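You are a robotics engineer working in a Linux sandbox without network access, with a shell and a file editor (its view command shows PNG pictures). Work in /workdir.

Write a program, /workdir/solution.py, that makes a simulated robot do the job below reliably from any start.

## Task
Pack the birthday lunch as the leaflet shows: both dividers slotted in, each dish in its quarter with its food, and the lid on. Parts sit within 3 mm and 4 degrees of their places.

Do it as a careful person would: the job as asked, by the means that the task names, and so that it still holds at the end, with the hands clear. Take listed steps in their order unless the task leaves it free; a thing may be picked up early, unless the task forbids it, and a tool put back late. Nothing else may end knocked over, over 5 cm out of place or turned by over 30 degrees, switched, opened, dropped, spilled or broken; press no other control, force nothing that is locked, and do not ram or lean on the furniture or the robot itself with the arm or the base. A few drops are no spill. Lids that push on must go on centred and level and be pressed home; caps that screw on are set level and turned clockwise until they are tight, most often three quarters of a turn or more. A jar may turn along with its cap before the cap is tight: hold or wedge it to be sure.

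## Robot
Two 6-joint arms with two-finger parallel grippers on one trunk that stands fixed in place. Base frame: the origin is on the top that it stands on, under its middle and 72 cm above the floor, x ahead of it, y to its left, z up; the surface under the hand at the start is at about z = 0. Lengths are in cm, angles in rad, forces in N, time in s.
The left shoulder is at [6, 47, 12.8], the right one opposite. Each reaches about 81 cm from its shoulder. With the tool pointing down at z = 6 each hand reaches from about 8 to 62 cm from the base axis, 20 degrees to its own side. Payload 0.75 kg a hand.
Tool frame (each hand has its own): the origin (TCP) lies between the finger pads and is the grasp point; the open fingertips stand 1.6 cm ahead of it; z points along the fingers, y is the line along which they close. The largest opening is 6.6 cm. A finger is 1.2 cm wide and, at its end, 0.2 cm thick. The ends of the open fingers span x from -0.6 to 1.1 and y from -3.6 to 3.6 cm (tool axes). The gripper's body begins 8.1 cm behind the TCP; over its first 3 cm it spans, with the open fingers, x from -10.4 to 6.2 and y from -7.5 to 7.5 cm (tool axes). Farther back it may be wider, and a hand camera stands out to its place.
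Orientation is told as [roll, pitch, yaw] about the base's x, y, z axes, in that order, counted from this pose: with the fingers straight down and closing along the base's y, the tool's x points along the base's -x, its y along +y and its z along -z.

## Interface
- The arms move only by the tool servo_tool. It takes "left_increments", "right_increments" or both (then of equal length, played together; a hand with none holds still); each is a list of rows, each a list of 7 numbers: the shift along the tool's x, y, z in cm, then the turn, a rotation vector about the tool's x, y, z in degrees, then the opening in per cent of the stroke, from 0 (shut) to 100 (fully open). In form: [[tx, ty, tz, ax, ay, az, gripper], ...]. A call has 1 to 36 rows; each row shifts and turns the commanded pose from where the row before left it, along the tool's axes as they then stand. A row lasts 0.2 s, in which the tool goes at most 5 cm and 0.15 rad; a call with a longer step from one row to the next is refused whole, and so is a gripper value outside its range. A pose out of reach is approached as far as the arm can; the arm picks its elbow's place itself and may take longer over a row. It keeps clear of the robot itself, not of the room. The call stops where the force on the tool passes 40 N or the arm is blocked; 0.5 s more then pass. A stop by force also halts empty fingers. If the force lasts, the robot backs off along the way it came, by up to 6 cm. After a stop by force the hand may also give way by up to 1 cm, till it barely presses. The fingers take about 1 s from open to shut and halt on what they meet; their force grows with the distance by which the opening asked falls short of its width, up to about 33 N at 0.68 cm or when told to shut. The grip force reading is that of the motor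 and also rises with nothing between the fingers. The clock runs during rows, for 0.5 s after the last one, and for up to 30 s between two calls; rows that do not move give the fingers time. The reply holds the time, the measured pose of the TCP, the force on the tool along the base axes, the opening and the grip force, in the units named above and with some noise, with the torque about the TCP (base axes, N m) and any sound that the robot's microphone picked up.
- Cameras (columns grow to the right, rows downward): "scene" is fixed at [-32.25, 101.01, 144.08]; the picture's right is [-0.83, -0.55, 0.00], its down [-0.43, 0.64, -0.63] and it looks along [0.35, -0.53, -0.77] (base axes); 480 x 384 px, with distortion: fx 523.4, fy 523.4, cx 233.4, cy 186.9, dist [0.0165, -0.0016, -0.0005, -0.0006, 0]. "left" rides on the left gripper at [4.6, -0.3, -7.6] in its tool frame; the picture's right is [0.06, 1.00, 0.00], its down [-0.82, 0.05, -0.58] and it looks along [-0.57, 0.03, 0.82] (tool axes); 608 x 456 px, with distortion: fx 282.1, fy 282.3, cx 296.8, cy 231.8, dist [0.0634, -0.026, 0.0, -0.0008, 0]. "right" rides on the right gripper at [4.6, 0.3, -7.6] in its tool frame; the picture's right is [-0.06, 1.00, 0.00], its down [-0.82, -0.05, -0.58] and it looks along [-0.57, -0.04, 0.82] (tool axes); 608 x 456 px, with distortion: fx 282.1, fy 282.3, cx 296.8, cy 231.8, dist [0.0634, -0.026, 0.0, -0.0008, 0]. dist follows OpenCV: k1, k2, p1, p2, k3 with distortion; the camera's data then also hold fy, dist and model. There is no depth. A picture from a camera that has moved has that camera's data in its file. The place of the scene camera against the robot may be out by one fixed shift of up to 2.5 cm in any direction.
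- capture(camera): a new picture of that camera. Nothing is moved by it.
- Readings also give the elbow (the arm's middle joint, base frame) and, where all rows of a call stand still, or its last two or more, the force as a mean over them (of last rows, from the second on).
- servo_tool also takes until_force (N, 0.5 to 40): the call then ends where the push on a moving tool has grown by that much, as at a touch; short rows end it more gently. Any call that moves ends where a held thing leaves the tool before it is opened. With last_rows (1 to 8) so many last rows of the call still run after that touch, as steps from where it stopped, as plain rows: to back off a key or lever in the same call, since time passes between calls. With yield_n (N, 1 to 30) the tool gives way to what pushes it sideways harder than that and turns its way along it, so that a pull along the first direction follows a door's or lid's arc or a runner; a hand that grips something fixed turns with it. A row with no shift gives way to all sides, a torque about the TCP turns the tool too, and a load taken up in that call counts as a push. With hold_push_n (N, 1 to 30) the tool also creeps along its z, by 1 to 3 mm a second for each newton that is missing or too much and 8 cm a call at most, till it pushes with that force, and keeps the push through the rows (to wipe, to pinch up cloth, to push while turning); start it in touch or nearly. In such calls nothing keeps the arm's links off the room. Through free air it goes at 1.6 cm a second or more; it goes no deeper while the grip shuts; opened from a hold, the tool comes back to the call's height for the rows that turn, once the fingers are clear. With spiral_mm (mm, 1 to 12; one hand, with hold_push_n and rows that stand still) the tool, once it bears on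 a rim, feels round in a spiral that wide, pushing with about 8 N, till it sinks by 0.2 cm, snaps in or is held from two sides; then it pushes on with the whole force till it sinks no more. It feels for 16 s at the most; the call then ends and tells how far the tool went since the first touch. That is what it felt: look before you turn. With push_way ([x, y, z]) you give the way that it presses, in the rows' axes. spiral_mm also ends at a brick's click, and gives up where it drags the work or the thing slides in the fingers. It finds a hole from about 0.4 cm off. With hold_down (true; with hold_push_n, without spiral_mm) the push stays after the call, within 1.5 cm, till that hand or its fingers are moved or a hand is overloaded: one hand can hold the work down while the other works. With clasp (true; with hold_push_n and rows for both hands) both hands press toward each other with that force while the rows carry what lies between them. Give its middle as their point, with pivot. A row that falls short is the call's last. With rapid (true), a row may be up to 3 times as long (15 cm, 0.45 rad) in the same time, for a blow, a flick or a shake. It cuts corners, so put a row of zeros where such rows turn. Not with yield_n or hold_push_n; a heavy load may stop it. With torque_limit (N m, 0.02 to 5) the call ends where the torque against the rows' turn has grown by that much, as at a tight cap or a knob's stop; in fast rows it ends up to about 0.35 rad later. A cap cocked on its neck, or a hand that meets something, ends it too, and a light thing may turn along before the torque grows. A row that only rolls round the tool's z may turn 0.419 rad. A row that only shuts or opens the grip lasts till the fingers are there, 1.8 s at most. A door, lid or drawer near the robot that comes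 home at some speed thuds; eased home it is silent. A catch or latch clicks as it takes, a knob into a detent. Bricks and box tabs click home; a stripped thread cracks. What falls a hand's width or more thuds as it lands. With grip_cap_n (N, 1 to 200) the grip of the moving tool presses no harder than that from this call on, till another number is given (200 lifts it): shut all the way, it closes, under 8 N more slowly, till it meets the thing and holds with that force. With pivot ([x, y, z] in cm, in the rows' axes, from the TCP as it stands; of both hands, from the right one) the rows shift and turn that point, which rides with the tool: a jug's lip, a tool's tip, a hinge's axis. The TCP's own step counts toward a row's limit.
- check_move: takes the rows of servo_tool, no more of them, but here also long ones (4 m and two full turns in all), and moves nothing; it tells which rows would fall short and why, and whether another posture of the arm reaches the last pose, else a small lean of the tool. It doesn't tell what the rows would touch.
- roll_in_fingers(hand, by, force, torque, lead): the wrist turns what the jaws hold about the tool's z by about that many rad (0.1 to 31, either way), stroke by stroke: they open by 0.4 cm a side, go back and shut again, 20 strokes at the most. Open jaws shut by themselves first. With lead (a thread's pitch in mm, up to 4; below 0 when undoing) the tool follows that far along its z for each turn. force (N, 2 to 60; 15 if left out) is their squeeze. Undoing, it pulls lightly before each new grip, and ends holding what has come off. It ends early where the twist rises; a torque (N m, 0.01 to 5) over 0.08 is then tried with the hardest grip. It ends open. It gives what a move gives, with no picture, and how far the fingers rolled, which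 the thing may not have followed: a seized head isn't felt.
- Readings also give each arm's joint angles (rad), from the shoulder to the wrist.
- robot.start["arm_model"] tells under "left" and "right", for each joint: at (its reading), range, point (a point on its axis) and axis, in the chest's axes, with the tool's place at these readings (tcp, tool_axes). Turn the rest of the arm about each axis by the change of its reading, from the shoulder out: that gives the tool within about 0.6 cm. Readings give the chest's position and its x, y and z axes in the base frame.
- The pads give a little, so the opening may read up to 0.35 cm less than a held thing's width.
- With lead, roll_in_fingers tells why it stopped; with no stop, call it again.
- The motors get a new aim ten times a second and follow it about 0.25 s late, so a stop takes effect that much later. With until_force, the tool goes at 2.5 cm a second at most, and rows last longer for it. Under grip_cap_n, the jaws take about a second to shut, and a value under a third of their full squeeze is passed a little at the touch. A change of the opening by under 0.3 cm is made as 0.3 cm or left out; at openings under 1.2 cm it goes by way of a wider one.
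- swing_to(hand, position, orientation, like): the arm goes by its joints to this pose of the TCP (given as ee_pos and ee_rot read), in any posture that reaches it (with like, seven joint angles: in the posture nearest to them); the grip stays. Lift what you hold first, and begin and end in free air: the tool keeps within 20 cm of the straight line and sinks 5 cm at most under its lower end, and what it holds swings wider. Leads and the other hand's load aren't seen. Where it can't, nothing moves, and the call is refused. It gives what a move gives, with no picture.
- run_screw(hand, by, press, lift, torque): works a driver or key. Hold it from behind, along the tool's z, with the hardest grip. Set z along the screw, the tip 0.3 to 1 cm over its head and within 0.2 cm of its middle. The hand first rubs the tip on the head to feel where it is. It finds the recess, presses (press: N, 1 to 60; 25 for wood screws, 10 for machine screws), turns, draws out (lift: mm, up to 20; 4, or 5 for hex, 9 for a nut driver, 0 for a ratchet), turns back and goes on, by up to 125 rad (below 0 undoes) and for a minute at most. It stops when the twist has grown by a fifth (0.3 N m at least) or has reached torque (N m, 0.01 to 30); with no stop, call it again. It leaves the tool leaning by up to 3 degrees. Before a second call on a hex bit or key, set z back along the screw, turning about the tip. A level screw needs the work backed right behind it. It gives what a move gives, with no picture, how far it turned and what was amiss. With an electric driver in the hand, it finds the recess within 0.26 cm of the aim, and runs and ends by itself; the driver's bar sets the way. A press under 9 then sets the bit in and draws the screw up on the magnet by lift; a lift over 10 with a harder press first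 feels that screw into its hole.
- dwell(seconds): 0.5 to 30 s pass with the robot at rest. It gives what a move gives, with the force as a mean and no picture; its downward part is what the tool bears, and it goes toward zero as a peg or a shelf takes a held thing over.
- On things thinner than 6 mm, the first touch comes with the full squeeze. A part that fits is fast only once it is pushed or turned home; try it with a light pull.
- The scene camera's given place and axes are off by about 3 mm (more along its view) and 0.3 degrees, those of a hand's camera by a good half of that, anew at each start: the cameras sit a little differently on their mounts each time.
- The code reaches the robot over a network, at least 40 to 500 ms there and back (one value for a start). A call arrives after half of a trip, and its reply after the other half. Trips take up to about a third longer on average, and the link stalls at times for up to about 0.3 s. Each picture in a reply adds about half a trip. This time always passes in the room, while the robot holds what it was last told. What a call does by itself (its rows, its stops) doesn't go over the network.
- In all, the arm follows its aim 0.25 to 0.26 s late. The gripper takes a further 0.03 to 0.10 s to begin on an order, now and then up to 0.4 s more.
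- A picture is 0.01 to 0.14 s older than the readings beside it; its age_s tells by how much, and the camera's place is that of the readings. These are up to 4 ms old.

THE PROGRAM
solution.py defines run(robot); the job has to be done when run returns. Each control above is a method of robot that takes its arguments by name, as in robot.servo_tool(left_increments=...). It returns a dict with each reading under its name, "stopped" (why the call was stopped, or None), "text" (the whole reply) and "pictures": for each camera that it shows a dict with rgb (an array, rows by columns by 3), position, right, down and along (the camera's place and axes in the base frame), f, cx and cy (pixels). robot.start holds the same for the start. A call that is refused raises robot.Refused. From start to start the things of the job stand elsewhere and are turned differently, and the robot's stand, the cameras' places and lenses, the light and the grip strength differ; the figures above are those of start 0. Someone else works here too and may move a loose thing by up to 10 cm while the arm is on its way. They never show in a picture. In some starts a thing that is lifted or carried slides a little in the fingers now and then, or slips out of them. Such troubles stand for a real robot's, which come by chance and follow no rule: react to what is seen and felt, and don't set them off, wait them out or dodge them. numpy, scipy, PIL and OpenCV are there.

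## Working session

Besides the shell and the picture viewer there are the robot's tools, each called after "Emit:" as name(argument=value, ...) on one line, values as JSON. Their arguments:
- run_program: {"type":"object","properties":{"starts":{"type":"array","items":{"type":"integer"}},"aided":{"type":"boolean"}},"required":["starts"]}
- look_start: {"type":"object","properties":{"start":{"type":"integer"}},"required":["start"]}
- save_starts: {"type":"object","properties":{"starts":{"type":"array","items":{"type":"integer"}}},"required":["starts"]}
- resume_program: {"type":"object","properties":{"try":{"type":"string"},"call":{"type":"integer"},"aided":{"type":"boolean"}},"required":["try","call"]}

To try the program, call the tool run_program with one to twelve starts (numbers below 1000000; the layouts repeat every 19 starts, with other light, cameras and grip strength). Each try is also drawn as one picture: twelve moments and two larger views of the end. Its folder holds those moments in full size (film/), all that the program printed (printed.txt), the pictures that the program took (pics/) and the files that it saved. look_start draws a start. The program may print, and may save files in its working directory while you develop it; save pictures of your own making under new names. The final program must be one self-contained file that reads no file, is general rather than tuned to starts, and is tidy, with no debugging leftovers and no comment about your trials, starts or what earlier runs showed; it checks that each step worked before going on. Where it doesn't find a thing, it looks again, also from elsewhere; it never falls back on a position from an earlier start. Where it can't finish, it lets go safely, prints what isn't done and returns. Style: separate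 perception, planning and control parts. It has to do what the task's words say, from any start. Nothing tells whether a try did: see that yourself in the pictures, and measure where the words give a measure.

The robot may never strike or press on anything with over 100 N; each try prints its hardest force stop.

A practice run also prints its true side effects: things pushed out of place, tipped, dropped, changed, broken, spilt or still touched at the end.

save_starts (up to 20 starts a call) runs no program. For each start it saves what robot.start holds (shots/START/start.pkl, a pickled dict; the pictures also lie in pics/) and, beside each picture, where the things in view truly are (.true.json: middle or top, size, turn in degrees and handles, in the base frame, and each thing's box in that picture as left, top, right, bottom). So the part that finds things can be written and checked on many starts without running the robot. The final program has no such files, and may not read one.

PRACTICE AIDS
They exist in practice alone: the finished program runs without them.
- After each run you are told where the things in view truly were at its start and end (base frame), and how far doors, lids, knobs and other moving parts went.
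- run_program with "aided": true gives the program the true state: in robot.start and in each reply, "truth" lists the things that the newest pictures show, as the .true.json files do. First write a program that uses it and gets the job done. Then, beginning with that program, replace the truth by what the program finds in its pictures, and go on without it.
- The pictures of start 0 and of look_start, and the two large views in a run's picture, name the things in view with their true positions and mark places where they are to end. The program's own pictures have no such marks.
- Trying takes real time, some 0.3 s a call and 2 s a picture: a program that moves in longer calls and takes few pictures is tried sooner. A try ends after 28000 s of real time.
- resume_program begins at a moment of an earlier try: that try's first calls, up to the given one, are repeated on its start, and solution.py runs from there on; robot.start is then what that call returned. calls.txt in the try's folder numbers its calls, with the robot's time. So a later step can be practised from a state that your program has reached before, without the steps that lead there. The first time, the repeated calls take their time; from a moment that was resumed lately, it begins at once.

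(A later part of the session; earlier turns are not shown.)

```bash
cd /workdir; mkdir -p tmp; python3 -c "
import json
for s in range(19):
    th={}
    d=json.load(open(f'shots/{s}/pics/000_scene.true.json'))
    print('--- start',s)
    for t in d['things']:
        print('  %-26s'%t['name'],t['centre'],t['size'],t['yaw'],t['foot_top_z'], {k:v for k,v in t.items() if k not in('name','centre','size','yaw','tilt','foot_top_z','box')} or '')
" > tmp/all.txt; cat tmp/all.txt
```

```text
--- start 0
  lacquer lunch case         [27.2, -3.6, 2.8] [24.0, 19.6, 5.5] -88.0 [0.0, 5.5] 
  long divider               [29.5, -20.0, 2.8] [22.7, 0.5, 4.0] 0.0 [0.8, 4.8] 
  short divider              [29.5, -24.4, 2.8] [18.3, 0.5, 4.0] 0.0 [0.8, 4.8] 
  blue oblong dish           [44.2, 35.3, 1.8] [9.6, 5.8, 2.0] -102.0 [0.8, 2.8] 
  green oblong dish          [41.6, 23.1, 1.8] [9.6, 5.8, 2.0] -102.0 [0.8, 2.8] 
  white round dish           [35.4, 33.1, 2.2] [5.9, 5.6, 2.8] -102.0 [0.8, 3.6] 
  pink round dish            [32.8, 20.8, 2.2] [5.9, 5.6, 2.8] -102.0 [0.8, 3.6] 
  grilled salmon piece       [25.5, 39.8, 1.8] [6.5, 3.1, 2.0] -102.0 [0.8, 2.8] 
  omelette slice             [22.4, 39.8, 2.0] [2.8, 3.8, 2.4] 169.0 [0.8, 3.2] 
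  omelette slice             [19.3, 25.5, 2.0] [2.8, 3.8, 2.4] 138.0 [0.8, 3.2] 
  simmered pumpkin piece     [32.0, 41.5, 2.3] [3.0, 3.0, 2.9] -102.0 [0.8, 3.7] 
  moulded rice               [26.6, 31.4, 2.4] [3.9, 3.7, 3.2] -156.0 [0.8, 4.0] 
  lacquer lid                [30.5, -38.5, 1.5] [24.0, 19.6, 3.0] 0.0 [0.0, 3.0] 
  divider stand              [29.5, -22.2, 1.0] [24.0, 7.0, 2.0] 0.0 [0.0, 2.0] 
  birthday lunch leaflet     [56.2, -1.8, 13.3] [42.0, 19.3, 26.5] -92.0 [0.0, 26.5] 
  cypress serving board      [33.0, 29.5, 0.4] [29.0, 27.0, 0.8] -102.0 [0.0, 0.8] 
--- start 1
  lacquer lunch case         [26.6, -18.3, 2.8] [24.0, 19.6, 5.5] -95.0 [0.0, 5.5] 
  long divider               [28.4, -34.9, 2.8] [22.7, 0.5, 4.0] 1.0 [0.8, 4.8] 
  short divider              [28.5, -39.3, 2.8] [18.3, 0.5, 4.0] 1.0 [0.8, 4.8] 
  blue oblong dish           [44.2, 20.3, 1.8] [9.6, 5.8, 2.0] -102.0 [0.8, 2.8] 
  green oblong dish          [41.6, 8.1, 1.8] [9.6, 5.8, 2.0] -102.0 [0.8, 2.8] 
  white round dish           [35.4, 18.1, 2.2] [5.9, 5.6, 2.8] -102.0 [0.8, 3.6] 
  pink round dish            [32.8, 5.8, 2.2] [5.9, 5.6, 2.8] -102.0 [0.8, 3.6] 
  grilled salmon piece       [25.5, 24.8, 1.8] [6.5, 3.1, 2.0] -102.0 [0.8, 2.8] 
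  omelette slice             [23.0, 26.9, 2.0] [2.8, 3.8, 2.4] 169.0 [0.8, 3.2] 
  omelette slice             [8.9, 4.2, 1.2] [2.8, 3.8, 2.4] 155.0 [0.0, 2.4] 
  simmered pumpkin piece     [37.1, 24.2, 2.3] [3.0, 3.0, 2.9] 166.0 [0.8, 3.7] 
  moulded rice               [28.5, 12.6, 2.4] [3.9, 3.7, 3.2] -102.0 [0.8, 4.0] 
  lacquer lid                [30.5, -53.5, 1.5] [24.0, 19.6, 3.0] 0.0 [0.0, 3.0] 
  cypress serving board      [33.0, 14.5, 0.4] [29.0, 27.0, 0.8] -102.0 [0.0, 0.8] 
  birthday lunch leaflet     [56.8, -15.8, 13.3] [42.0, 19.3, 26.5] -91.0 [0.0, 26.5] 
  divider stand              [28.5, -37.1, 1.0] [24.0, 7.0, 2.0] 1.0 [0.0, 2.0] 
--- start 2
  lacquer lunch case         [26.8, -6.1, 2.8] [24.0, 19.6, 5.5] -93.0 [0.0, 5.5] 
  long divider               [29.5, -25.0, 2.8] [22.7, 0.5, 4.0] 0.0 [0.8, 4.8] 
  short divider              [29.5, -29.4, 2.8] [18.3, 0.5, 4.0] 0.0 [0.8, 4.8] 
  blue oblong dish           [44.2, 30.3, 1.8] [9.6, 5.8, 2.0] -102.0 [0.8, 2.8] 
  green oblong dish          [41.6, 18.1, 1.8] [9.6, 5.8, 2.0] -102.0 [0.8, 2.8] 
  white round dish           [35.4, 28.1, 2.2] [5.9, 5.6, 2.8] -102.0 [0.8, 3.6] 
  pink round dish            [32.8, 15.8, 2.2] [5.9, 5.6, 2.8] -102.0 [0.8, 3.6] 
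  grilled salmon piece       [24.8, 41.4, 1.7] [6.5, 3.1, 2.0] -40.0 [-0.1, 3.6] 
  omelette slice             [23.6, 26.0, 2.0] [2.8, 3.8, 2.4] -102.0 [0.8, 3.2] 
  omelette slice             [16.5, 15.8, 1.7] [2.8, 3.8, 2.4] -42.0 [-0.2, 3.7] 
  simmered pumpkin piece     [36.5, 35.7, 2.3] [3.0, 3.0, 2.9] 51.0 [0.8, 3.7] 
  moulded rice               [28.5, 22.6, 2.4] [3.9, 3.7, 3.2] -102.0 [0.8, 4.0] 
  lacquer lid                [30.5, -43.5, 1.5] [24.0, 19.6, 3.0] 0.0 [0.0, 3.0] 
  cypress serving board      [33.0, 24.5, 0.4] [29.0, 27.0, 0.8] -102.0 [0.0, 0.8] 
  birthday lunch leaflet     [55.5, -5.0, 13.3] [42.0, 19.3, 26.5] -90.0 [0.0, 26.5] 
  divider stand              [29.5, -27.2, 1.0] [24.0, 7.0, 2.0] 0.0 [0.0, 2.0] 
--- start 3
  lacquer lunch case         [26.9, -1.0, 2.8] [24.0, 19.6, 5.5] -94.0 [0.0, 5.5] 
  long divider               [29.5, -20.0, 2.8] [22.7, 0.5, 4.0] 0.0 [0.8, 4.8] 
  short divider              [29.5, -24.4, 2.8] [18.3, 0.5, 4.0] 0.0 [0.8, 4.8] 
  blue oblong dish           [45.0, 35.6, 1.8] [9.6, 5.8, 2.0] -104.0 [0.8, 2.8] 
  green oblong dish          [42.0, 23.5, 1.8] [9.6, 5.8, 2.0] -104.0 [0.8, 2.8] 
  white round dish           [36.2, 33.6, 2.2] [5.9, 5.6, 2.8] -104.0 [0.8, 3.6] 
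  pink round dish            [33.2, 21.5, 2.2] [5.9, 5.6, 2.8] -104.0 [0.8, 3.6] 
  grilled salmon piece       [30.4, 41.5, 1.8] [6.5, 3.1, 2.0] 93.0 [0.8, 2.8] 
  omelette slice             [24.3, 31.9, 2.0] [2.8, 3.8, 2.4] -104.0 [0.8, 3.2] 
  omelette slice             [16.1, 20.0, 1.7] [2.8, 3.8, 2.4] -120.0 [-0.1, 3.5] 
  simmered pumpkin piece     [38.3, 46.8, 1.5] [3.0, 3.0, 2.9] -11.0 [0.0, 3.0] 
  moulded rice               [29.1, 28.3, 2.4] [3.9, 3.7, 3.2] -104.0 [0.8, 4.0] 
  lacquer lid                [30.5, -38.5, 1.5] [24.0, 19.6, 3.0] 0.0 [0.0, 3.0] 
  cypress serving board      [33.7, 30.1, 0.4] [29.0, 27.0, 0.8] -104.0 [0.0, 0.8] 
  birthday lunch leaflet     [57.1, -0.4, 13.3] [42.0, 19.3, 26.5] -91.0 [0.0, 26.5] 
  divider stand              [29.5, -22.2, 1.0] [24.0, 7.0, 2.0] 0.0 [0.0, 2.0] 
--- start 4
  lacquer lunch case         [27.2, -6.3, 2.8] [24.0, 19.6, 5.5] -93.0 [0.0, 5.5] 
  long divider               [29.5, -25.0, 2.8] [22.7, 0.5, 4.0] 0.0 [0.8, 4.8] 
  short divider              [29.5, -29.4, 2.8] [18.3, 0.5, 4.0] 0.0 [0.8, 4.8] 
  blue oblong dish           [44.2, 30.3, 1.8] [9.6, 5.8, 2.0] -102.0 [0.8, 2.8] 
  green oblong dish          [41.6, 18.1, 1.8] [9.6, 5.8, 2.0] -102.0 [0.8, 2.8] 
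  white round dish           [35.4, 28.1, 2.2] [5.9, 5.6, 2.8] -102.0 [0.8, 3.6] 
  pink round dish            [32.8, 15.8, 2.2] [5.9, 5.6, 2.8] -102.0 [0.8, 3.6] 
  grilled salmon piece       [27.5, 33.7, 1.8] [6.5, 3.1, 2.0] 69.0 [0.8, 2.8] 
  omelette slice             [22.4, 38.9, 2.0] [2.8, 3.8, 2.4] 93.0 [0.8, 3.2] 
  omelette slice             [18.3, 17.3, 2.0] [2.8, 3.8, 2.4] 71.0 [0.8, 3.2] 
  simmered pumpkin piece     [32.7, 40.8, 1.9] [3.0, 3.0, 2.9] -59.0 [-0.2, 3.9] 
  moulded rice               [28.5, 22.6, 2.4] [3.9, 3.7, 3.2] -102.0 [0.8, 4.0] 
  lacquer lid                [30.5, -43.5, 1.5] [24.0, 19.6, 3.0] 0.0 [0.0, 3.0] 
  divider stand              [29.5, -27.2, 1.0] [24.0, 7.0, 2.0] 0.0 [0.0, 2.0] 
  cypress serving board      [33.0, 24.5, 0.4] [29.0, 27.0, 0.8] -102.0 [0.0, 0.8] 
  birthday lunch leaflet     [55.5, -5.0, 13.3] [42.0, 19.3, 26.5] -90.0 [0.0, 26.5] 
--- start 5
  lacquer lunch case         [28.0, -5.0, 2.8] [24.0, 19.6, 5.5] -90.0 [0.0, 5.5] 
  long divider               [28.3, -24.8, 2.8] [22.7, 0.5, 4.0] 1.0 [0.8, 4.8] 
  short divider              [28.3, -29.2, 2.8] [18.3, 0.5, 4.0] 1.0 [0.8, 4.8] 
  blue oblong dish           [44.2, 30.3, 1.8] [9.6, 5.8, 2.0] -102.0 [0.8, 2.8] 
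  green oblong dish          [41.6, 18.1, 1.8] [9.6, 5.8, 2.0] -102.0 [0.8, 2.8] 
  white round dish           [35.4, 28.1, 2.2] [5.9, 5.6, 2.8] -102.0 [0.8, 3.6] 
  pink round dish            [32.8, 15.8, 2.2] [5.9, 5.6, 2.8] -102.0 [0.8, 3.6] 
  grilled salmon piece       [25.3, 39.0, 1.8] [6.5, 3.1, 2.0] -178.0 [0.8, 2.8] 
  omelette slice             [16.4, 36.3, 1.2] [2.8, 3.8, 2.4] 128.0 [0.0, 2.4] 
  omelette slice             [15.3, 19.2, 1.2] [2.8, 3.8, 2.4] -83.0 [0.0, 2.4] 
  simmered pumpkin piece     [32.0, 36.5, 2.3] [3.0, 3.0, 2.9] -102.0 [0.8, 3.7] 
  moulded rice               [28.5, 22.6, 2.4] [3.9, 3.7, 3.2] -102.0 [0.8, 4.0] 
  lacquer lid                [30.5, -43.5, 1.5] [24.0, 19.6, 3.0] 0.0 [0.0, 3.0] 
  cypress serving board      [33.0, 24.5, 0.4] [29.0, 27.0, 0.8] -102.0 [0.0, 0.8] 
  birthday lunch leaflet     [55.9, -5.3, 13.3] [42.0, 19.3, 26.5] -91.0 [0.0, 26.5] 
  divider stand              [28.3, -27.0, 1.0] [24.0, 7.0, 2.0] 1.0 [0.0, 2.0] 
--- start 6
  lacquer lunch case         [26.7, -16.5, 2.8] [24.0, 19.6, 5.5] -95.0 [0.0, 5.5] 
  long divider               [29.3, -35.5, 2.8] [22.7, 0.5, 4.0] 0.0 [0.8, 4.8] 
  short divider              [29.3, -39.9, 2.8] [18.3, 0.5, 4.0] 0.0 [0.8, 4.8] 
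  blue oblong dish           [44.2, 20.3, 1.8] [9.6, 5.8, 2.0] -102.0 [0.8, 2.8] 
  green oblong dish          [41.6, 8.1, 1.8] [9.6, 5.8, 2.0] -102.0 [0.8, 2.8] 
  white round dish           [35.4, 18.1, 2.2] [5.9, 5.6, 2.8] -102.0 [0.8, 3.6] 
  pink round dish            [32.8, 5.8, 2.2] [5.9, 5.6, 2.8] -102.0 [0.8, 3.6] 
  grilled salmon piece       [25.5, 24.8, 1.8] [6.5, 3.1, 2.0] -102.0 [0.8, 2.8] 
  omelette slice             [13.2, 31.8, 1.2] [2.8, 3.8, 2.4] -141.0 [0.0, 2.4] 
  omelette slice             [17.3, 17.3, 1.2] [2.8, 3.8, 2.4] 22.0 [0.0, 2.4] 
  simmered pumpkin piece     [32.0, 26.5, 2.3] [3.0, 3.0, 2.9] -102.0 [0.8, 3.7] 
  moulded rice               [28.5, 12.6, 2.4] [3.9, 3.7, 3.2] -102.0 [0.8, 4.0] 
  lacquer lid                [30.5, -53.5, 1.5] [24.0, 19.6, 3.0] 0.0 [0.0, 3.0] 
  cypress serving board      [33.0, 14.5, 0.4] [29.0, 27.0, 0.8] -102.0 [0.0, 0.8] 
  divider stand              [29.3, -37.7, 1.0] [24.0, 7.0, 2.0] 0.0 [0.0, 2.0] 
  birthday lunch leaflet     [56.9, -16.1, 13.3] [42.0, 19.3, 26.5] -92.0 [0.0, 26.5] 
--- start 7
  lacquer lunch case         [26.9, -8.5, 2.8] [24.0, 19.6, 5.5] -89.0 [0.0, 5.5] 
  long divider               [29.5, -25.0, 2.8] [22.7, 0.5, 4.0] 0.0 [0.8, 4.8] 
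  short divider              [29.5, -29.4, 2.8] [18.3, 0.5, 4.0] 0.0 [0.8, 4.8] 
  blue oblong dish           [44.2, 30.3, 1.8] [9.6, 5.8, 2.0] -102.0 [0.8, 2.8] 
  green oblong dish          [41.6, 18.1, 1.8] [9.6, 5.8, 2.0] -102.0 [0.8, 2.8] 
  white round dish           [35.4, 28.1, 2.2] [5.9, 5.6, 2.8] -102.0 [0.8, 3.6] 
  pink round dish            [32.8, 15.8, 2.2] [5.9, 5.6, 2.8] -102.0 [0.8, 3.6] 
  grilled salmon piece       [26.6, 33.5, 1.8] [6.5, 3.1, 2.0] -53.0 [0.8, 2.8] 
  omelette slice             [17.0, 34.6, 1.2] [2.8, 3.8, 2.4] 78.0 [0.0, 2.4] 
  omelette slice             [10.8, 15.5, 1.2] [2.8, 3.8, 2.4] 121.0 [0.0, 2.4] 
  simmered pumpkin piece     [35.4, 40.2, 1.9] [3.0, 3.0, 2.9] -123.0 [-0.1, 3.9] 
  moulded rice               [27.2, 25.3, 2.4] [3.9, 3.7, 3.2] -65.0 [0.8, 4.0] 
  lacquer lid                [30.5, -43.5, 1.5] [24.0, 19.6, 3.0] 0.0 [0.0, 3.0] 
  divider stand              [29.5, -27.2, 1.0] [24.0, 7.0, 2.0] 0.0 [0.0, 2.0] 
  cypress serving board      [33.0, 24.5, 0.4] [29.0, 27.0, 0.8] -102.0 [0.0, 0.8] 
  birthday lunch leaflet     [55.5, -5.0, 13.3] [42.0, 19.3, 26.5] -90.0 [0.0, 26.5] 
--- start 8
  lacquer lunch case         [28.0, 15.0, 2.8] [24.0, 19.6, 5.5] -90.0 [0.0, 5.5] 
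  long divider               [28.0, -4.9, 2.8] [22.7, 0.5, 4.0] -4.0 [0.8, 4.8] 
  short divider              [27.7, -9.3, 2.8] [18.3, 0.5, 4.0] -4.0 [0.8, 4.8] 
  blue oblong dish           [44.2, 50.3, 1.8] [9.6, 5.8, 2.0] -102.0 [0.8, 2.8] 
  green oblong dish          [41.6, 38.1, 1.8] [9.6, 5.8, 2.0] -102.0 [0.8, 2.8] 
  white round dish           [35.4, 48.1, 2.2] [5.9, 5.6, 2.8] -102.0 [0.8, 3.6] 
  pink round dish            [32.8, 35.9, 2.2] [5.9, 5.6, 2.8] -102.0 [0.8, 3.6] 
  grilled salmon piece       [25.5, 54.8, 1.8] [6.5, 3.1, 2.0] -102.0 [0.8, 2.8] 
  omelette slice             [18.3, 58.7, 1.2] [2.8, 3.8, 2.4] -108.0 [0.0, 2.4] 
  omelette slice             [15.4, 33.6, 1.6] [2.8, 3.8, 2.4] -157.0 [-0.1, 3.3] 
  simmered pumpkin piece     [36.0, 55.7, 2.3] [3.0, 3.0, 2.9] 103.0 [0.8, 3.7] 
  moulded rice               [25.1, 46.9, 2.4] [3.9, 3.7, 3.2] -41.0 [0.8, 4.0] 
  lacquer lid                [30.5, -23.5, 1.5] [24.0, 19.6, 3.0] 0.0 [0.0, 3.0] 
  cypress serving board      [33.0, 44.5, 0.4] [29.0, 27.0, 0.8] -102.0 [0.0, 0.8] 
  birthday lunch leaflet     [56.9, 15.3, 13.3] [42.0, 19.3, 26.5] -90.0 [0.0, 26.5] 
--- start 9
  lacquer lunch case         [28.0, -5.0, 2.8] [24.0, 19.6, 5.5] -90.0 [0.0, 5.5] 
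  long divider               [29.0, -25.2, 2.8] [22.7, 0.5, 4.0] -6.0 [0.8, 4.8] 
  short divider              [28.6, -29.6, 2.8] [18.3, 0.5, 4.0] -6.0 [0.8, 4.8] 
  blue oblong dish           [44.2, 30.3, 1.8] [9.6, 5.8, 2.0] -102.0 [0.8, 2.8] 
  green oblong dish          [41.6, 18.1, 1.8] [9.6, 5.8, 2.0] -102.0 [0.8, 2.8] 
  white round dish           [32.4, 25.6, 2.2] [5.9, 5.6, 2.8] -42.0 [0.8, 3.6] 
  pink round dish            [32.8, 15.8, 2.2] [5.9, 5.6, 2.8] -102.0 [0.8, 3.6] 
  grilled salmon piece       [25.5, 34.8, 1.8] [6.5, 3.1, 2.0] -102.0 [0.8, 2.8] 
  omelette slice             [16.4, 33.1, 1.2] [2.8, 3.8, 2.4] -36.0 [0.0, 2.4] 
  omelette slice             [12.7, 18.0, 1.2] [2.8, 3.8, 2.4] -108.0 [0.0, 2.4] 
  simmered pumpkin piece     [35.4, 40.4, 1.8] [3.0, 3.0, 2.9] 44.0 [-0.2, 3.9] 
  moulded rice               [25.1, 28.3, 2.4] [3.9, 3.7, 3.2] 0.0 [0.8, 4.0] 
  lacquer lid                [30.5, -43.5, 1.5] [24.0, 19.6, 3.0] 0.0 [0.0, 3.0] 
  cypress serving board      [33.0, 24.5, 0.4] [29.0, 27.0, 0.8] -102.0 [0.0, 0.8] 
  divider stand              [28.8, -27.4, 1.0] [24.0, 7.0, 2.0] -6.0 [0.0, 2.0] 
  birthday lunch leaflet     [55.5, -5.0, 13.3] [42.0, 19.3, 26.5] -90.0 [0.0, 26.5] 
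--- start 10
  lacquer lunch case         [27.3, -7.3, 2.8] [24.0, 19.6, 5.5] -91.0 [0.0, 5.5] 
  long divider               [29.1, -25.6, 2.8] [22.7, 0.5, 4.0] 0.0 [0.8, 4.8] 
  short divider              [29.1, -30.0, 2.8] [18.3, 0.5, 4.0] 0.0 [0.8, 4.8] 
  blue oblong dish           [44.5, 30.5, 1.8] [9.6, 5.8, 2.0] -102.0 [0.8, 2.8] 
  green oblong dish          [42.0, 18.2, 1.8] [9.6, 5.8, 2.0] -102.0 [0.8, 2.8] 
  white round dish           [35.8, 28.2, 2.2] [5.9, 5.6, 2.8] -102.0 [0.8, 3.6] 
  pink round dish            [33.3, 15.9, 2.2] [5.9, 5.6, 2.8] -102.0 [0.8, 3.6] 
  grilled salmon piece       [25.8, 34.8, 1.8] [6.5, 3.1, 2.0] -102.0 [0.8, 2.8] 
  omelette slice             [22.5, 37.3, 2.0] [2.8, 3.8, 2.4] -82.0 [0.8, 3.2] 
  omelette slice             [15.2, 23.6, 1.2] [2.8, 3.8, 2.4] 66.0 [0.0, 2.4] 
  simmered pumpkin piece     [36.1, 40.2, 1.9] [3.0, 3.0, 2.9] -129.0 [-0.1, 4.0] 
  moulded rice               [29.0, 22.6, 2.4] [3.9, 3.7, 3.2] -102.0 [0.8, 4.0] 
  lacquer lid                [30.5, -43.5, 1.5] [24.0, 19.6, 3.0] 0.0 [0.0, 3.0] 
  birthday lunch leaflet     [57.2, -9.5, 13.3] [42.0, 19.3, 26.5] -86.0 [0.0, 26.5] 
  cypress serving board      [33.4, 24.6, 0.4] [29.0, 27.0, 0.8] -102.0 [0.0, 0.8] 
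  divider stand              [29.1, -27.8, 1.0] [24.0, 7.0, 2.0] 0.0 [0.0, 2.0] 
--- start 11
  lacquer lunch case         [27.5, 4.3, 2.8] [24.0, 19.6, 5.5] -91.0 [0.0, 5.5] 
  long divider               [29.5, -15.0, 2.8] [22.7, 0.5, 4.0] 0.0 [0.8, 4.8] 
  short divider              [29.5, -19.4, 2.8] [18.3, 0.5, 4.0] 0.0 [0.8, 4.8] 
  blue oblong dish           [44.2, 40.3, 1.8] [9.6, 5.8, 2.0] -102.0 [0.8, 2.8] 
  green oblong dish          [41.6, 28.1, 1.8] [9.6, 5.8, 2.0] -102.0 [0.8, 2.8] 
  white round dish           [35.4, 38.1, 2.2] [5.9, 5.6, 2.8] -102.0 [0.8, 3.6] 
  pink round dish            [32.8, 25.8, 2.2] [5.9, 5.6, 2.8] -102.0 [0.8, 3.6] 
  grilled salmon piece       [25.5, 44.8, 1.8] [6.5, 3.1, 2.0] -102.0 [0.8, 2.8] 
  omelette slice             [23.6, 36.0, 2.0] [2.8, 3.8, 2.4] -102.0 [0.8, 3.2] 
  omelette slice             [14.6, 31.7, 1.2] [2.8, 3.8, 2.4] -119.0 [0.0, 2.4] 
  simmered pumpkin piece     [32.0, 46.5, 2.3] [3.0, 3.0, 2.9] -102.0 [0.8, 3.7] 
  moulded rice               [28.5, 32.6, 2.4] [3.9, 3.7, 3.2] -102.0 [0.8, 4.0] 
  lacquer lid                [30.5, -33.5, 1.5] [24.0, 19.6, 3.0] 0.0 [0.0, 3.0] 
  birthday lunch leaflet     [56.4, 3.5, 13.3] [42.0, 19.3, 26.5] -91.0 [0.0, 26.5] 
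  divider stand              [29.5, -17.2, 1.0] [24.0, 7.0, 2.0] 0.0 [0.0, 2.0] 
  cypress serving board      [33.0, 34.5, 0.4] [29.0, 27.0, 0.8] -102.0 [0.0, 0.8] 
--- start 12
  lacquer lunch case         [28.0, -5.0, 2.8] [24.0, 19.6, 5.5] -90.0 [0.0, 5.5] 
  long divider               [28.7, -24.9, 2.8] [22.7, 0.5, 4.0] 5.0 [0.8, 4.8] 
  short divider              [29.1, -29.3, 2.8] [18.3, 0.5, 4.0] 5.0 [0.8, 4.8] 
  blue oblong dish           [44.2, 30.3, 1.8] [9.6, 5.8, 2.0] -102.0 [0.8, 2.8] 
  green oblong dish          [41.6, 18.1, 1.8] [9.6, 5.8, 2.0] -102.0 [0.8, 2.8] 
  white round dish           [35.4, 28.1, 2.2] [5.9, 5.6, 2.8] -102.0 [0.8, 3.6] 
  pink round dish            [32.8, 15.8, 2.2] [5.9, 5.6, 2.8] -102.0 [0.8, 3.6] 
  grilled salmon piece       [27.8, 36.9, 1.8] [6.5, 3.1, 2.0] 59.0 [0.8, 2.8] 
  omelette slice             [18.5, 36.8, 1.2] [2.8, 3.8, 2.4] -13.0 [0.0, 2.4] 
  omelette slice             [9.6, 20.9, 1.2] [2.8, 3.8, 2.4] 151.0 [0.0, 2.4] 
  simmered pumpkin piece     [33.0, 40.7, 1.9] [3.0, 3.0, 2.9] 47.0 [-0.1, 4.0] 
  moulded rice               [25.7, 28.5, 2.4] [3.9, 3.7, 3.2] 41.0 [0.8, 4.0] 
  lacquer lid                [30.5, -43.5, 1.5] [24.0, 19.6, 3.0] 0.0 [0.0, 3.0] 
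  cypress serving board      [33.0, 24.5, 0.4] [29.0, 27.0, 0.8] -102.0 [0.0, 0.8] 
  birthday lunch leaflet     [57.3, -6.7, 13.3] [42.0, 19.3, 26.5] -92.0 [0.0, 26.5] 
  divider stand              [28.9, -27.1, 1.0] [24.0, 7.0, 2.0] 5.0 [0.0, 2.0] 
--- start 13
  lacquer lunch case         [26.8, -18.6, 2.8] [24.0, 19.6, 5.5] -87.0 [0.0, 5.5] 
  long divider               [29.3, -35.4, 2.8] [22.7, 0.5, 4.0] -3.0 [0.8, 4.8] 
  short divider              [29.1, -39.8, 2.8] [18.3, 0.5, 4.0] -3.0 [0.8, 4.8] 
  blue oblong dish           [44.2, 20.3, 1.8] [9.6, 5.8, 2.0] -102.0 [0.8, 2.8] 
  green oblong dish          [41.6, 8.1, 1.8] [9.6, 5.8, 2.0] -102.0 [0.8, 2.8] 
  white round dish           [35.4, 18.1, 2.2] [5.9, 5.6, 2.8] -102.0 [0.8, 3.6] 
  pink round dish            [32.8, 5.8, 2.2] [5.9, 5.6, 2.8] -102.0 [0.8, 3.6] 
  grilled salmon piece       [27.4, 26.9, 1.8] [6.5, 3.1, 2.0] -105.0 [0.8, 2.8] 
  omelette slice             [23.6, 16.0, 2.0] [2.8, 3.8, 2.4] -102.0 [0.8, 3.2] 
  omelette slice             [11.5, 14.1, 1.2] [2.8, 3.8, 2.4] 131.0 [0.0, 2.4] 
  simmered pumpkin piece     [35.5, 30.7, 1.5] [3.0, 3.0, 2.9] 67.0 [0.0, 2.9] 
  moulded rice               [28.5, 12.6, 2.4] [3.9, 3.7, 3.2] -102.0 [0.8, 4.0] 
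  lacquer lid                [30.5, -53.5, 1.5] [24.0, 19.6, 3.0] 0.0 [0.0, 3.0] 
  cypress serving board      [33.0, 14.5, 0.4] [29.0, 27.0, 0.8] -102.0 [0.0, 0.8] 
  divider stand              [29.2, -37.6, 1.0] [24.0, 7.0, 2.0] -3.0 [0.0, 2.0] 
  birthday lunch leaflet     [57.0, -15.4, 13.3] [42.0, 19.3, 26.5] -88.0 [0.0, 26.5] 
--- start 14
  lacquer lunch case         [28.0, -5.0, 2.8] [24.0, 19.6, 5.5] -90.0 [0.0, 5.5] 
  long divider               [29.3, -26.2, 2.8] [22.7, 0.5, 4.0] -1.0 [0.8, 4.8] 
  short divider              [29.2, -30.6, 2.8] [18.3, 0.5, 4.0] -1.0 [0.8, 4.8] 
  blue oblong dish           [44.2, 30.3, 1.8] [9.6, 5.8, 2.0] -102.0 [0.8, 2.8] 
  green oblong dish          [41.6, 18.1, 1.8] [9.6, 5.8, 2.0] -102.0 [0.8, 2.8] 
  white round dish           [35.0, 30.0, 2.2] [5.9, 5.6, 2.8] -4.0 [0.8, 3.6] 
  pink round dish            [32.8, 15.8, 2.2] [5.9, 5.6, 2.8] -102.0 [0.8, 3.6] 
  grilled salmon piece       [28.5, 37.5, 1.8] [6.5, 3.1, 2.0] -116.0 [0.8, 2.8] 
  omelette slice             [23.6, 26.0, 2.0] [2.8, 3.8, 2.4] -102.0 [0.8, 3.2] 
  omelette slice             [18.1, 17.8, 2.0] [2.8, 3.8, 2.4] -180.0 [0.8, 3.2] 
  simmered pumpkin piece     [21.5, 17.4, 2.3] [3.0, 3.0, 2.9] 94.0 [0.8, 3.7] 
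  moulded rice               [28.5, 22.6, 2.4] [3.9, 3.7, 3.2] -102.0 [0.8, 4.0] 
  lacquer lid                [30.5, -43.5, 1.5] [24.0, 19.6, 3.0] 0.0 [0.0, 3.0] 
  cypress serving board      [33.0, 24.5, 0.4] [29.0, 27.0, 0.8] -102.0 [0.0, 0.8] 
  divider stand              [29.3, -28.4, 1.0] [24.0, 7.0, 2.0] -1.0 [0.0, 2.0] 
  birthday lunch leaflet     [55.8, -6.3, 13.3] [42.0, 19.3, 26.5] -91.0 [0.0, 26.5] 
--- start 15
  lacquer lunch case         [26.5, -6.8, 2.8] [24.0, 19.6, 5.5] -93.0 [0.0, 5.5] 
  long divider               [29.5, -25.0, 2.8] [22.7, 0.5, 4.0] 0.0 [0.8, 4.8] 
  short divider              [29.5, -29.4, 2.8] [18.3, 0.5, 4.0] 0.0 [0.8, 4.8] 
  blue oblong dish           [44.2, 30.3, 1.8] [9.6, 5.8, 2.0] -102.0 [0.8, 2.8] 
  green oblong dish          [41.6, 18.1, 1.8] [9.6, 5.8, 2.0] -102.0 [0.8, 2.8] 
  white round dish           [35.4, 28.1, 2.2] [5.9, 5.6, 2.8] -102.0 [0.8, 3.6] 
  pink round dish            [32.8, 15.9, 2.2] [5.9, 5.6, 2.8] -102.0 [0.8, 3.6] 
  grilled salmon piece       [27.2, 37.6, 1.8] [6.5, 3.1, 2.0] 15.0 [0.8, 2.8] 
  omelette slice             [15.5, 32.1, 1.2] [2.8, 3.8, 2.4] 95.0 [0.0, 2.4] 
  omelette slice             [20.3, 28.5, 2.0] [2.8, 3.8, 2.4] 85.0 [0.8, 3.2] 
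  simmered pumpkin piece     [34.0, 42.7, 1.5] [3.0, 3.0, 2.9] -9.0 [0.0, 3.0] 
  moulded rice               [28.5, 22.6, 2.4] [3.9, 3.7, 3.2] -102.0 [0.8, 4.0] 
  lacquer lid                [30.5, -43.5, 1.5] [24.0, 19.6, 3.0] 0.0 [0.0, 3.0] 
  birthday lunch leaflet     [56.2, -10.2, 13.3] [42.0, 19.3, 26.5] -93.0 [0.0, 26.5] 
  cypress serving board      [33.0, 24.5, 0.4] [29.0, 27.0, 0.8] -102.0 [0.0, 0.8] 
  divider stand              [29.5, -27.2, 1.0] [24.0, 7.0, 2.0] 0.0 [0.0, 2.0] 
--- start 16
  lacquer lunch case         [28.0, -5.0, 2.8] [24.0, 19.6, 5.5] -90.0 [0.0, 5.5] 
  long divider               [29.5, -25.0, 2.8] [22.7, 0.5, 4.0] 0.0 [0.8, 4.8] 
  short divider              [29.5, -29.4, 2.8] [18.3, 0.5, 4.0] 0.0 [0.8, 4.8] 
  blue oblong dish           [44.2, 30.3, 1.8] [9.6, 5.8, 2.0] -102.0 [0.8, 2.8] 
  green oblong dish          [41.6, 18.1, 1.8] [9.6, 5.8, 2.0] -102.0 [0.8, 2.8] 
  white round dish           [35.4, 28.1, 2.2] [5.9, 5.6, 2.8] -102.0 [0.8, 3.6] 
  pink round dish            [32.8, 15.8, 2.2] [5.9, 5.6, 2.8] -102.0 [0.8, 3.6] 
  grilled salmon piece       [25.5, 34.8, 1.8] [6.5, 3.1, 2.0] -102.0 [0.8, 2.8] 
  omelette slice             [23.6, 26.0, 2.0] [2.8, 3.8, 2.4] -102.0 [0.8, 3.2] 
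  omelette slice             [9.7, 21.0, 1.2] [2.8, 3.8, 2.4] 135.0 [0.0, 2.4] 
  simmered pumpkin piece     [32.0, 36.5, 2.3] [3.0, 3.0, 2.9] -102.0 [0.8, 3.7] 
  moulded rice               [21.6, 20.0, 2.4] [3.9, 3.7, 3.2] 100.0 [0.8, 4.0] 
  lacquer lid                [30.5, -43.5, 1.5] [24.0, 19.6, 3.0] 0.0 [0.0, 3.0] 
  divider stand              [29.5, -27.2, 1.0] [24.0, 7.0, 2.0] 0.0 [0.0, 2.0] 
  birthday lunch leaflet     [55.5, -5.0, 13.3] [42.0, 19.3, 26.5] -90.0 [0.0, 26.5] 
  cypress serving board      [33.0, 24.5, 0.4] [29.0, 27.0, 0.8] -102.0 [0.0, 0.8] 
--- start 17
  lacquer lunch case         [27.3, -10.3, 2.8] [24.0, 19.6, 5.5] -90.0 [0.0, 5.5] 
  long divider               [29.5, -30.0, 2.8] [22.7, 0.5, 4.0] 0.0 [0.8, 4.8] 
  short divider              [29.5, -34.4, 2.8] [18.3, 0.5, 4.0] 0.0 [0.8, 4.8] 
  blue oblong dish           [44.2, 25.4, 1.8] [9.6, 5.8, 2.0] -103.0 [0.8, 2.8] 
  green oblong dish          [41.3, 13.3, 1.8] [9.6, 5.8, 2.0] -103.0 [0.8, 2.8] 
  white round dish           [35.4, 23.4, 2.2] [5.9, 5.6, 2.8] -103.0 [0.8, 3.6] 
  pink round dish            [32.5, 11.3, 2.2] [5.9, 5.6, 2.8] -103.0 [0.8, 3.6] 
  grilled salmon piece       [25.7, 30.4, 1.8] [6.5, 3.1, 2.0] -103.0 [0.8, 2.8] 
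  omelette slice             [22.5, 32.9, 2.0] [2.8, 3.8, 2.4] 23.0 [0.8, 3.2] 
  omelette slice             [13.4, 11.9, 1.2] [2.8, 3.8, 2.4] 5.0 [0.0, 2.4] 
  simmered pumpkin piece     [32.2, 31.9, 2.3] [3.0, 3.0, 2.9] -103.0 [0.8, 3.7] 
  moulded rice               [26.1, 23.7, 2.4] [3.9, 3.7, 3.2] -29.0 [0.8, 4.0] 
  lacquer lid                [30.5, -48.5, 1.5] [24.0, 19.6, 3.0] 0.0 [0.0, 3.0] 
  birthday lunch leaflet     [56.7, -11.4, 13.3] [42.0, 19.3, 26.5] -92.0 [0.0, 26.5] 
  cypress serving board      [32.9, 19.9, 0.4] [29.0, 27.0, 0.8] -103.0 [0.0, 0.8] 
  divider stand              [29.5, -32.2, 1.0] [24.0, 7.0, 2.0] 0.0 [0.0, 2.0] 
--- start 18
  lacquer lunch case         [28.0, -15.0, 2.8] [24.0, 19.6, 5.5] -90.0 [0.0, 5.5] 
  long divider               [29.5, -35.0, 2.8] [22.7, 0.5, 4.0] 0.0 [0.8, 4.8] 
  short divider              [29.5, -39.4, 2.8] [18.3, 0.5, 4.0] 0.0 [0.8, 4.8] 
  blue oblong dish           [44.2, 20.3, 1.8] [9.6, 5.8, 2.0] -102.0 [0.8, 2.8] 
  green oblong dish          [41.6, 8.1, 1.8] [9.6, 5.8, 2.0] -102.0 [0.8, 2.8] 
  white round dish           [35.4, 18.1, 2.2] [5.9, 5.6, 2.8] -102.0 [0.8, 3.6] 
  pink round dish            [32.8, 5.9, 2.2] [5.9, 5.6, 2.8] -102.0 [0.8, 3.6] 
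  grilled salmon piece       [25.5, 24.8, 1.8] [6.5, 3.1, 2.0] -102.0 [0.8, 2.8] 
  omelette slice             [16.2, 28.5, 1.2] [2.8, 3.8, 2.4] -55.0 [0.0, 2.4] 
  omelette slice             [10.4, 14.7, 1.2] [2.8, 3.8, 2.4] -60.0 [0.0, 2.4] 
  simmered pumpkin piece     [34.9, 31.1, 1.5] [3.0, 3.0, 2.9] 97.0 [0.0, 2.9] 
  moulded rice               [28.5, 12.6, 2.4] [3.9, 3.7, 3.2] -102.0 [0.8, 4.0] 
  lacquer lid                [30.5, -53.5, 1.5] [24.0, 19.6, 3.0] 0.0 [0.0, 3.0] 
  cypress serving board      [33.0, 14.5, 0.4] [29.0, 27.0, 0.8] -102.0 [0.0, 0.8] 
  birthday lunch leaflet     [55.9, -16.5, 13.3] [42.0, 19.3, 26.5] -89.0 [0.0, 26.5] 
  divider stand              [29.5, -37.2, 1.0] [24.0, 7.0, 2.0] 0.0 [0.0, 2.0] 
```

```bash
cd /workdir; python3 -c "
from PIL import Image
for name,rng in (('a',range(0,9)),('b',range(9,19))):
    ims=[Image.open(f'shots/{s}/pics/000_scene.png') for s in rng]
    W=Image.new('RGB',(480*4,384*3))
    for i,im in enumerate(ims): W.paste(im,((i%4)*480,(i//4)*384))
    W.save(f'tmp/scenes_{name}.png')
"
```

```text
(no output)
```

View /workdir/tmp/scenes_a.png

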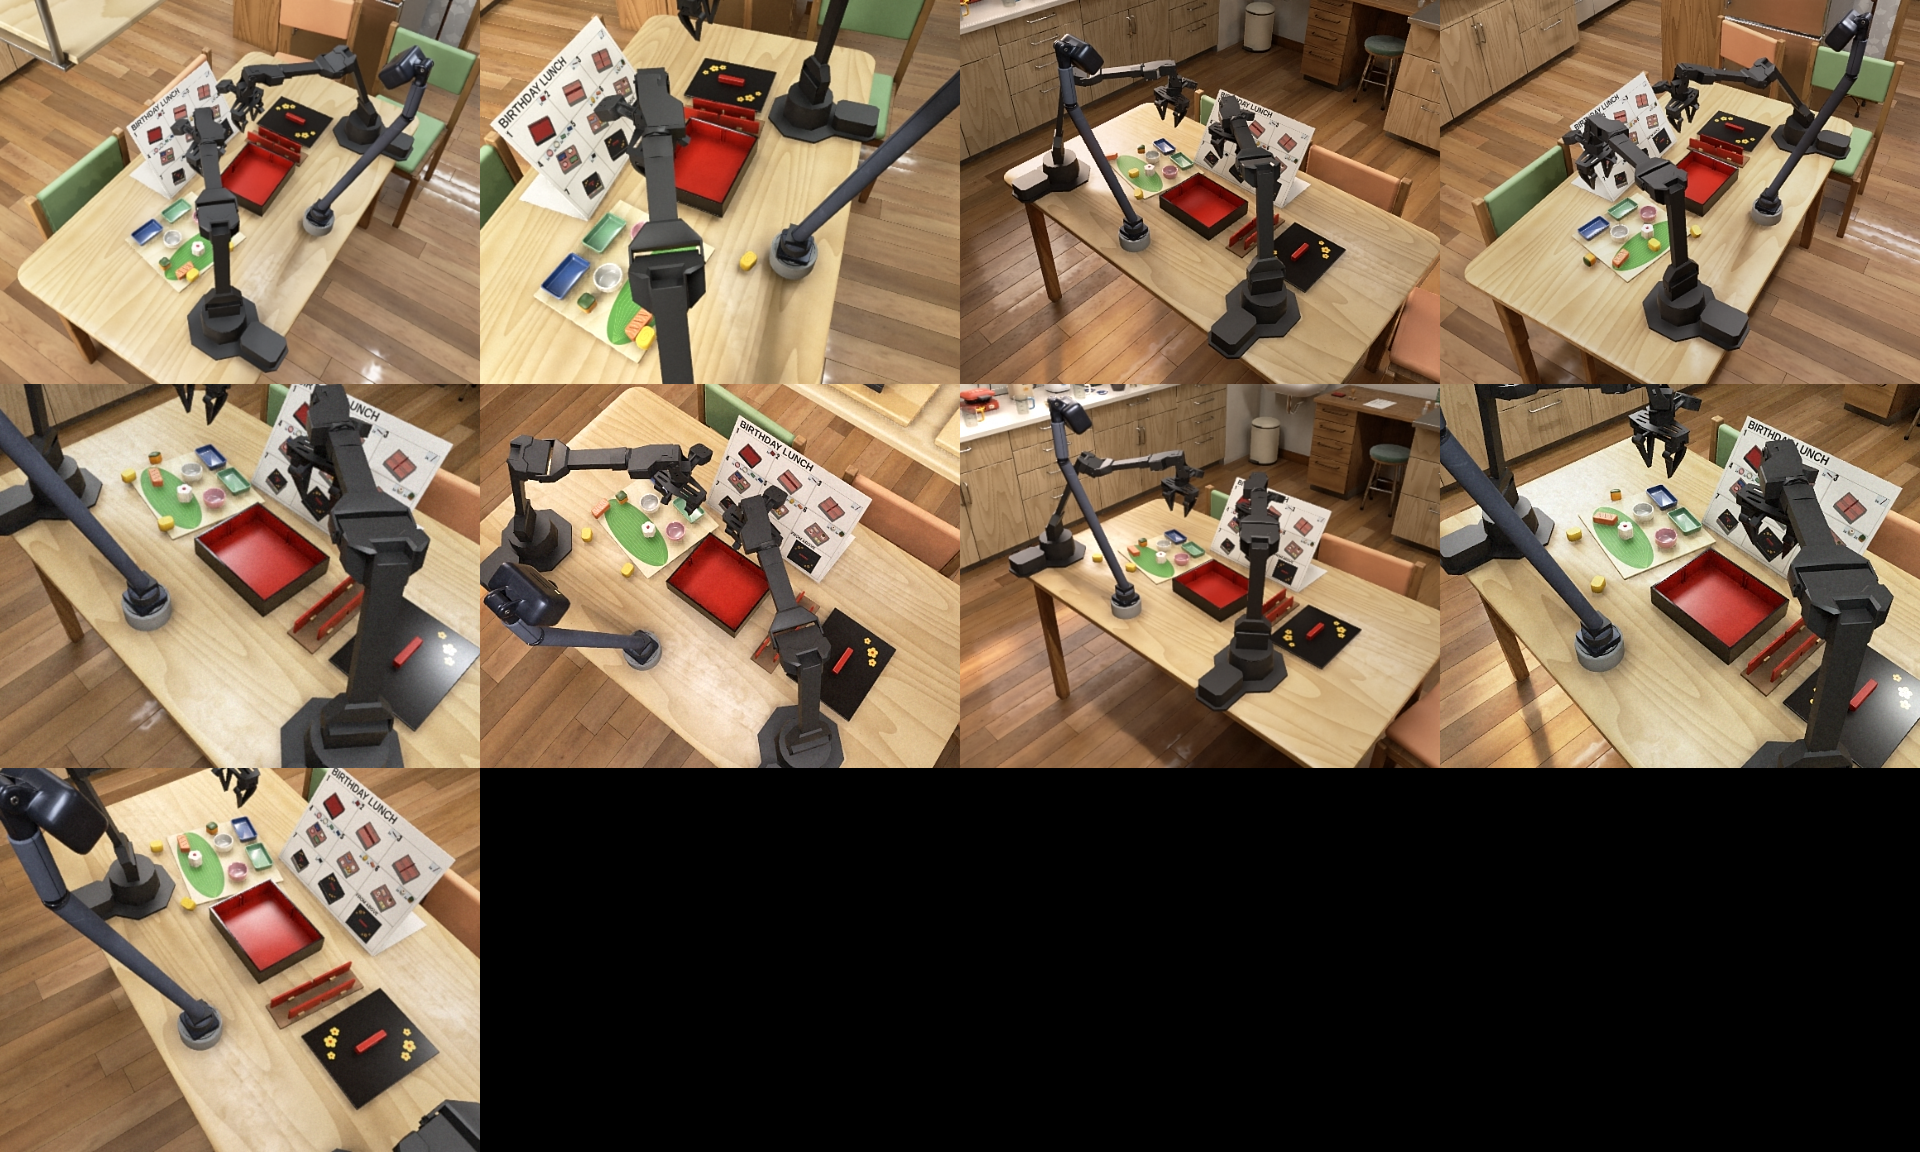

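View /workdir/tmp/scenes_b.png

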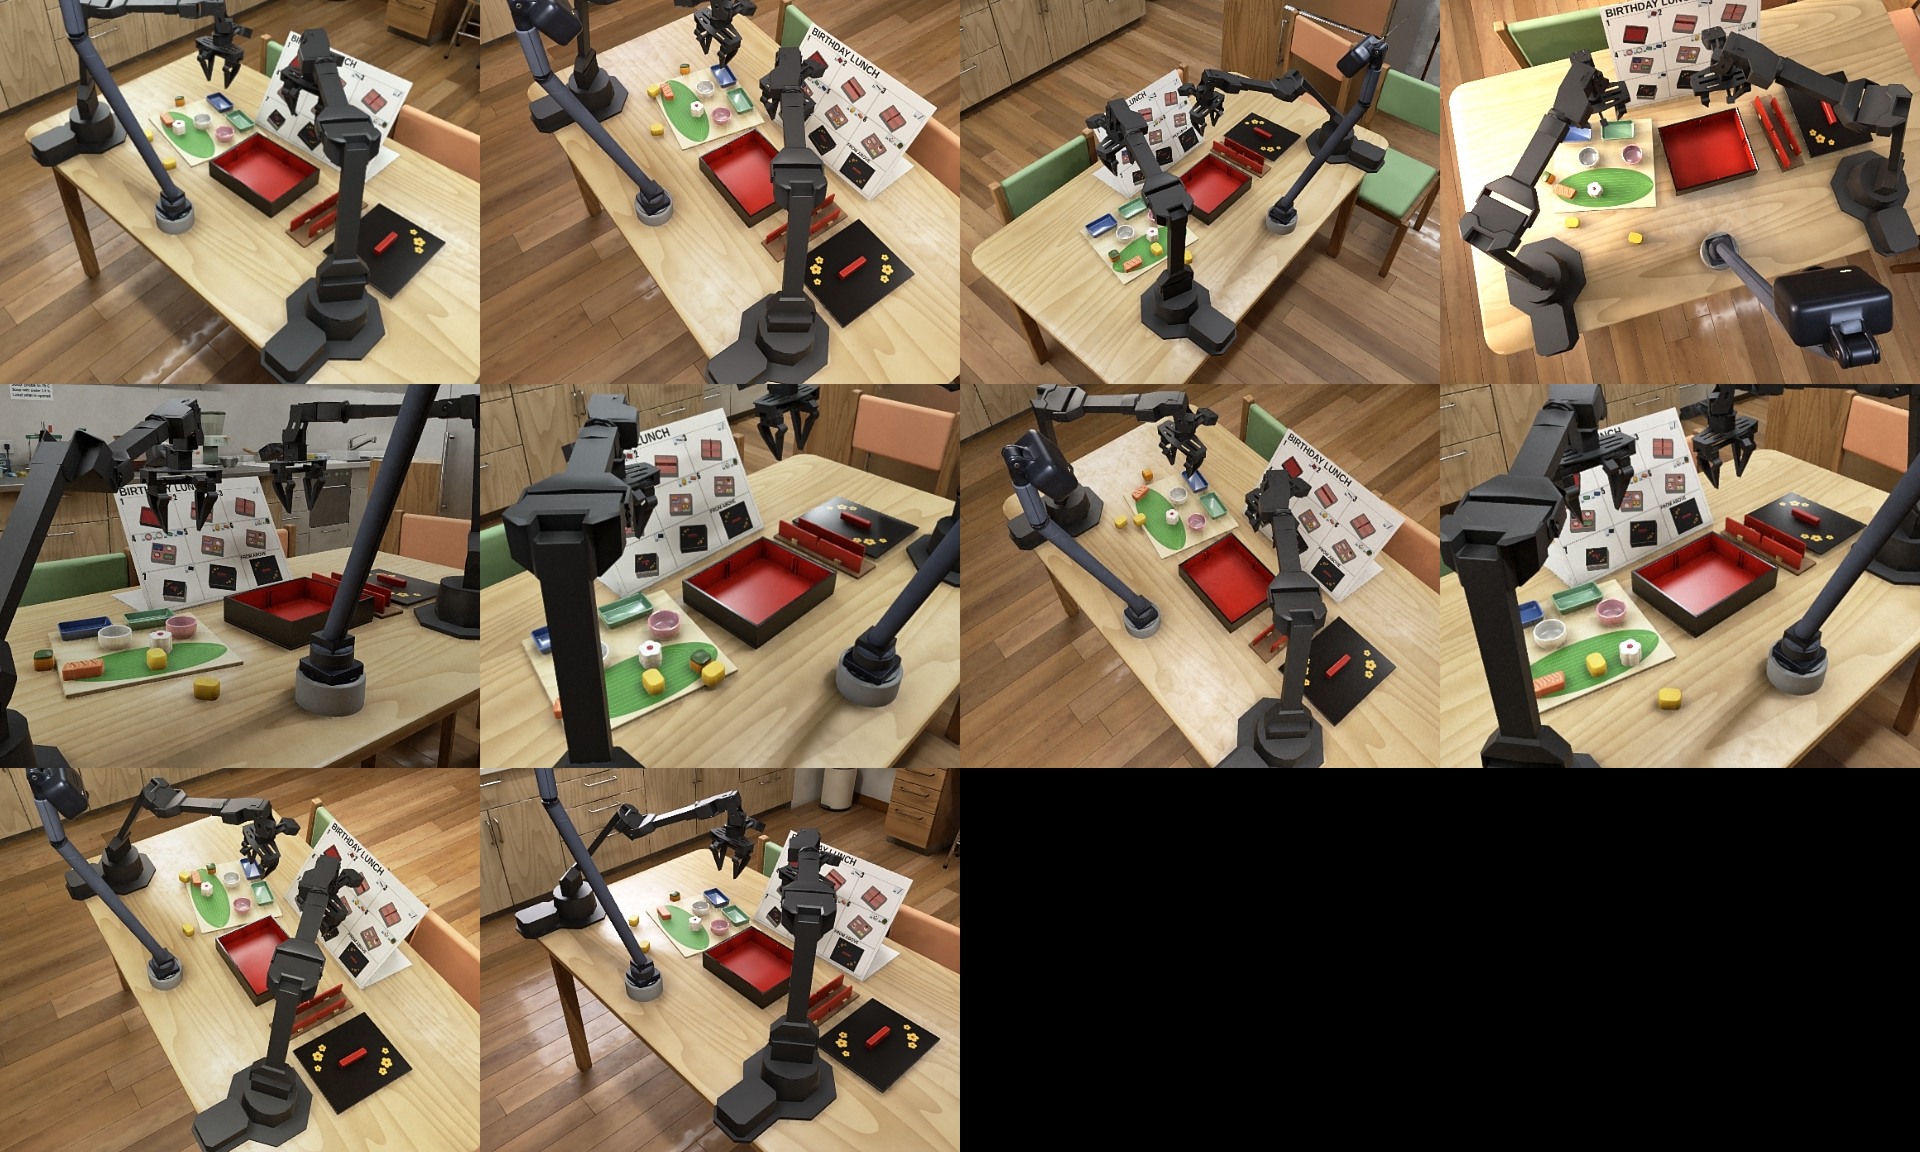

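```bash
cd /workdir; python3 -c "
from PIL import Image
for cam in ('left','right'):
  for name,rng in (('a',range(0,9)),('b',range(9,18))):
    ims=[Image.open(f'shots/{s}/pics/000_{cam}.png').rotate(180) for s in rng]
    W=Image.new('RGB',(608*3,456*3))
    for i,im in enumerate(ims): W.paste(im,((i%3)*608,(i//3)*456))
    W.save(f'tmp/{cam}_{name}.png')
"
```

```text
(no output)
```

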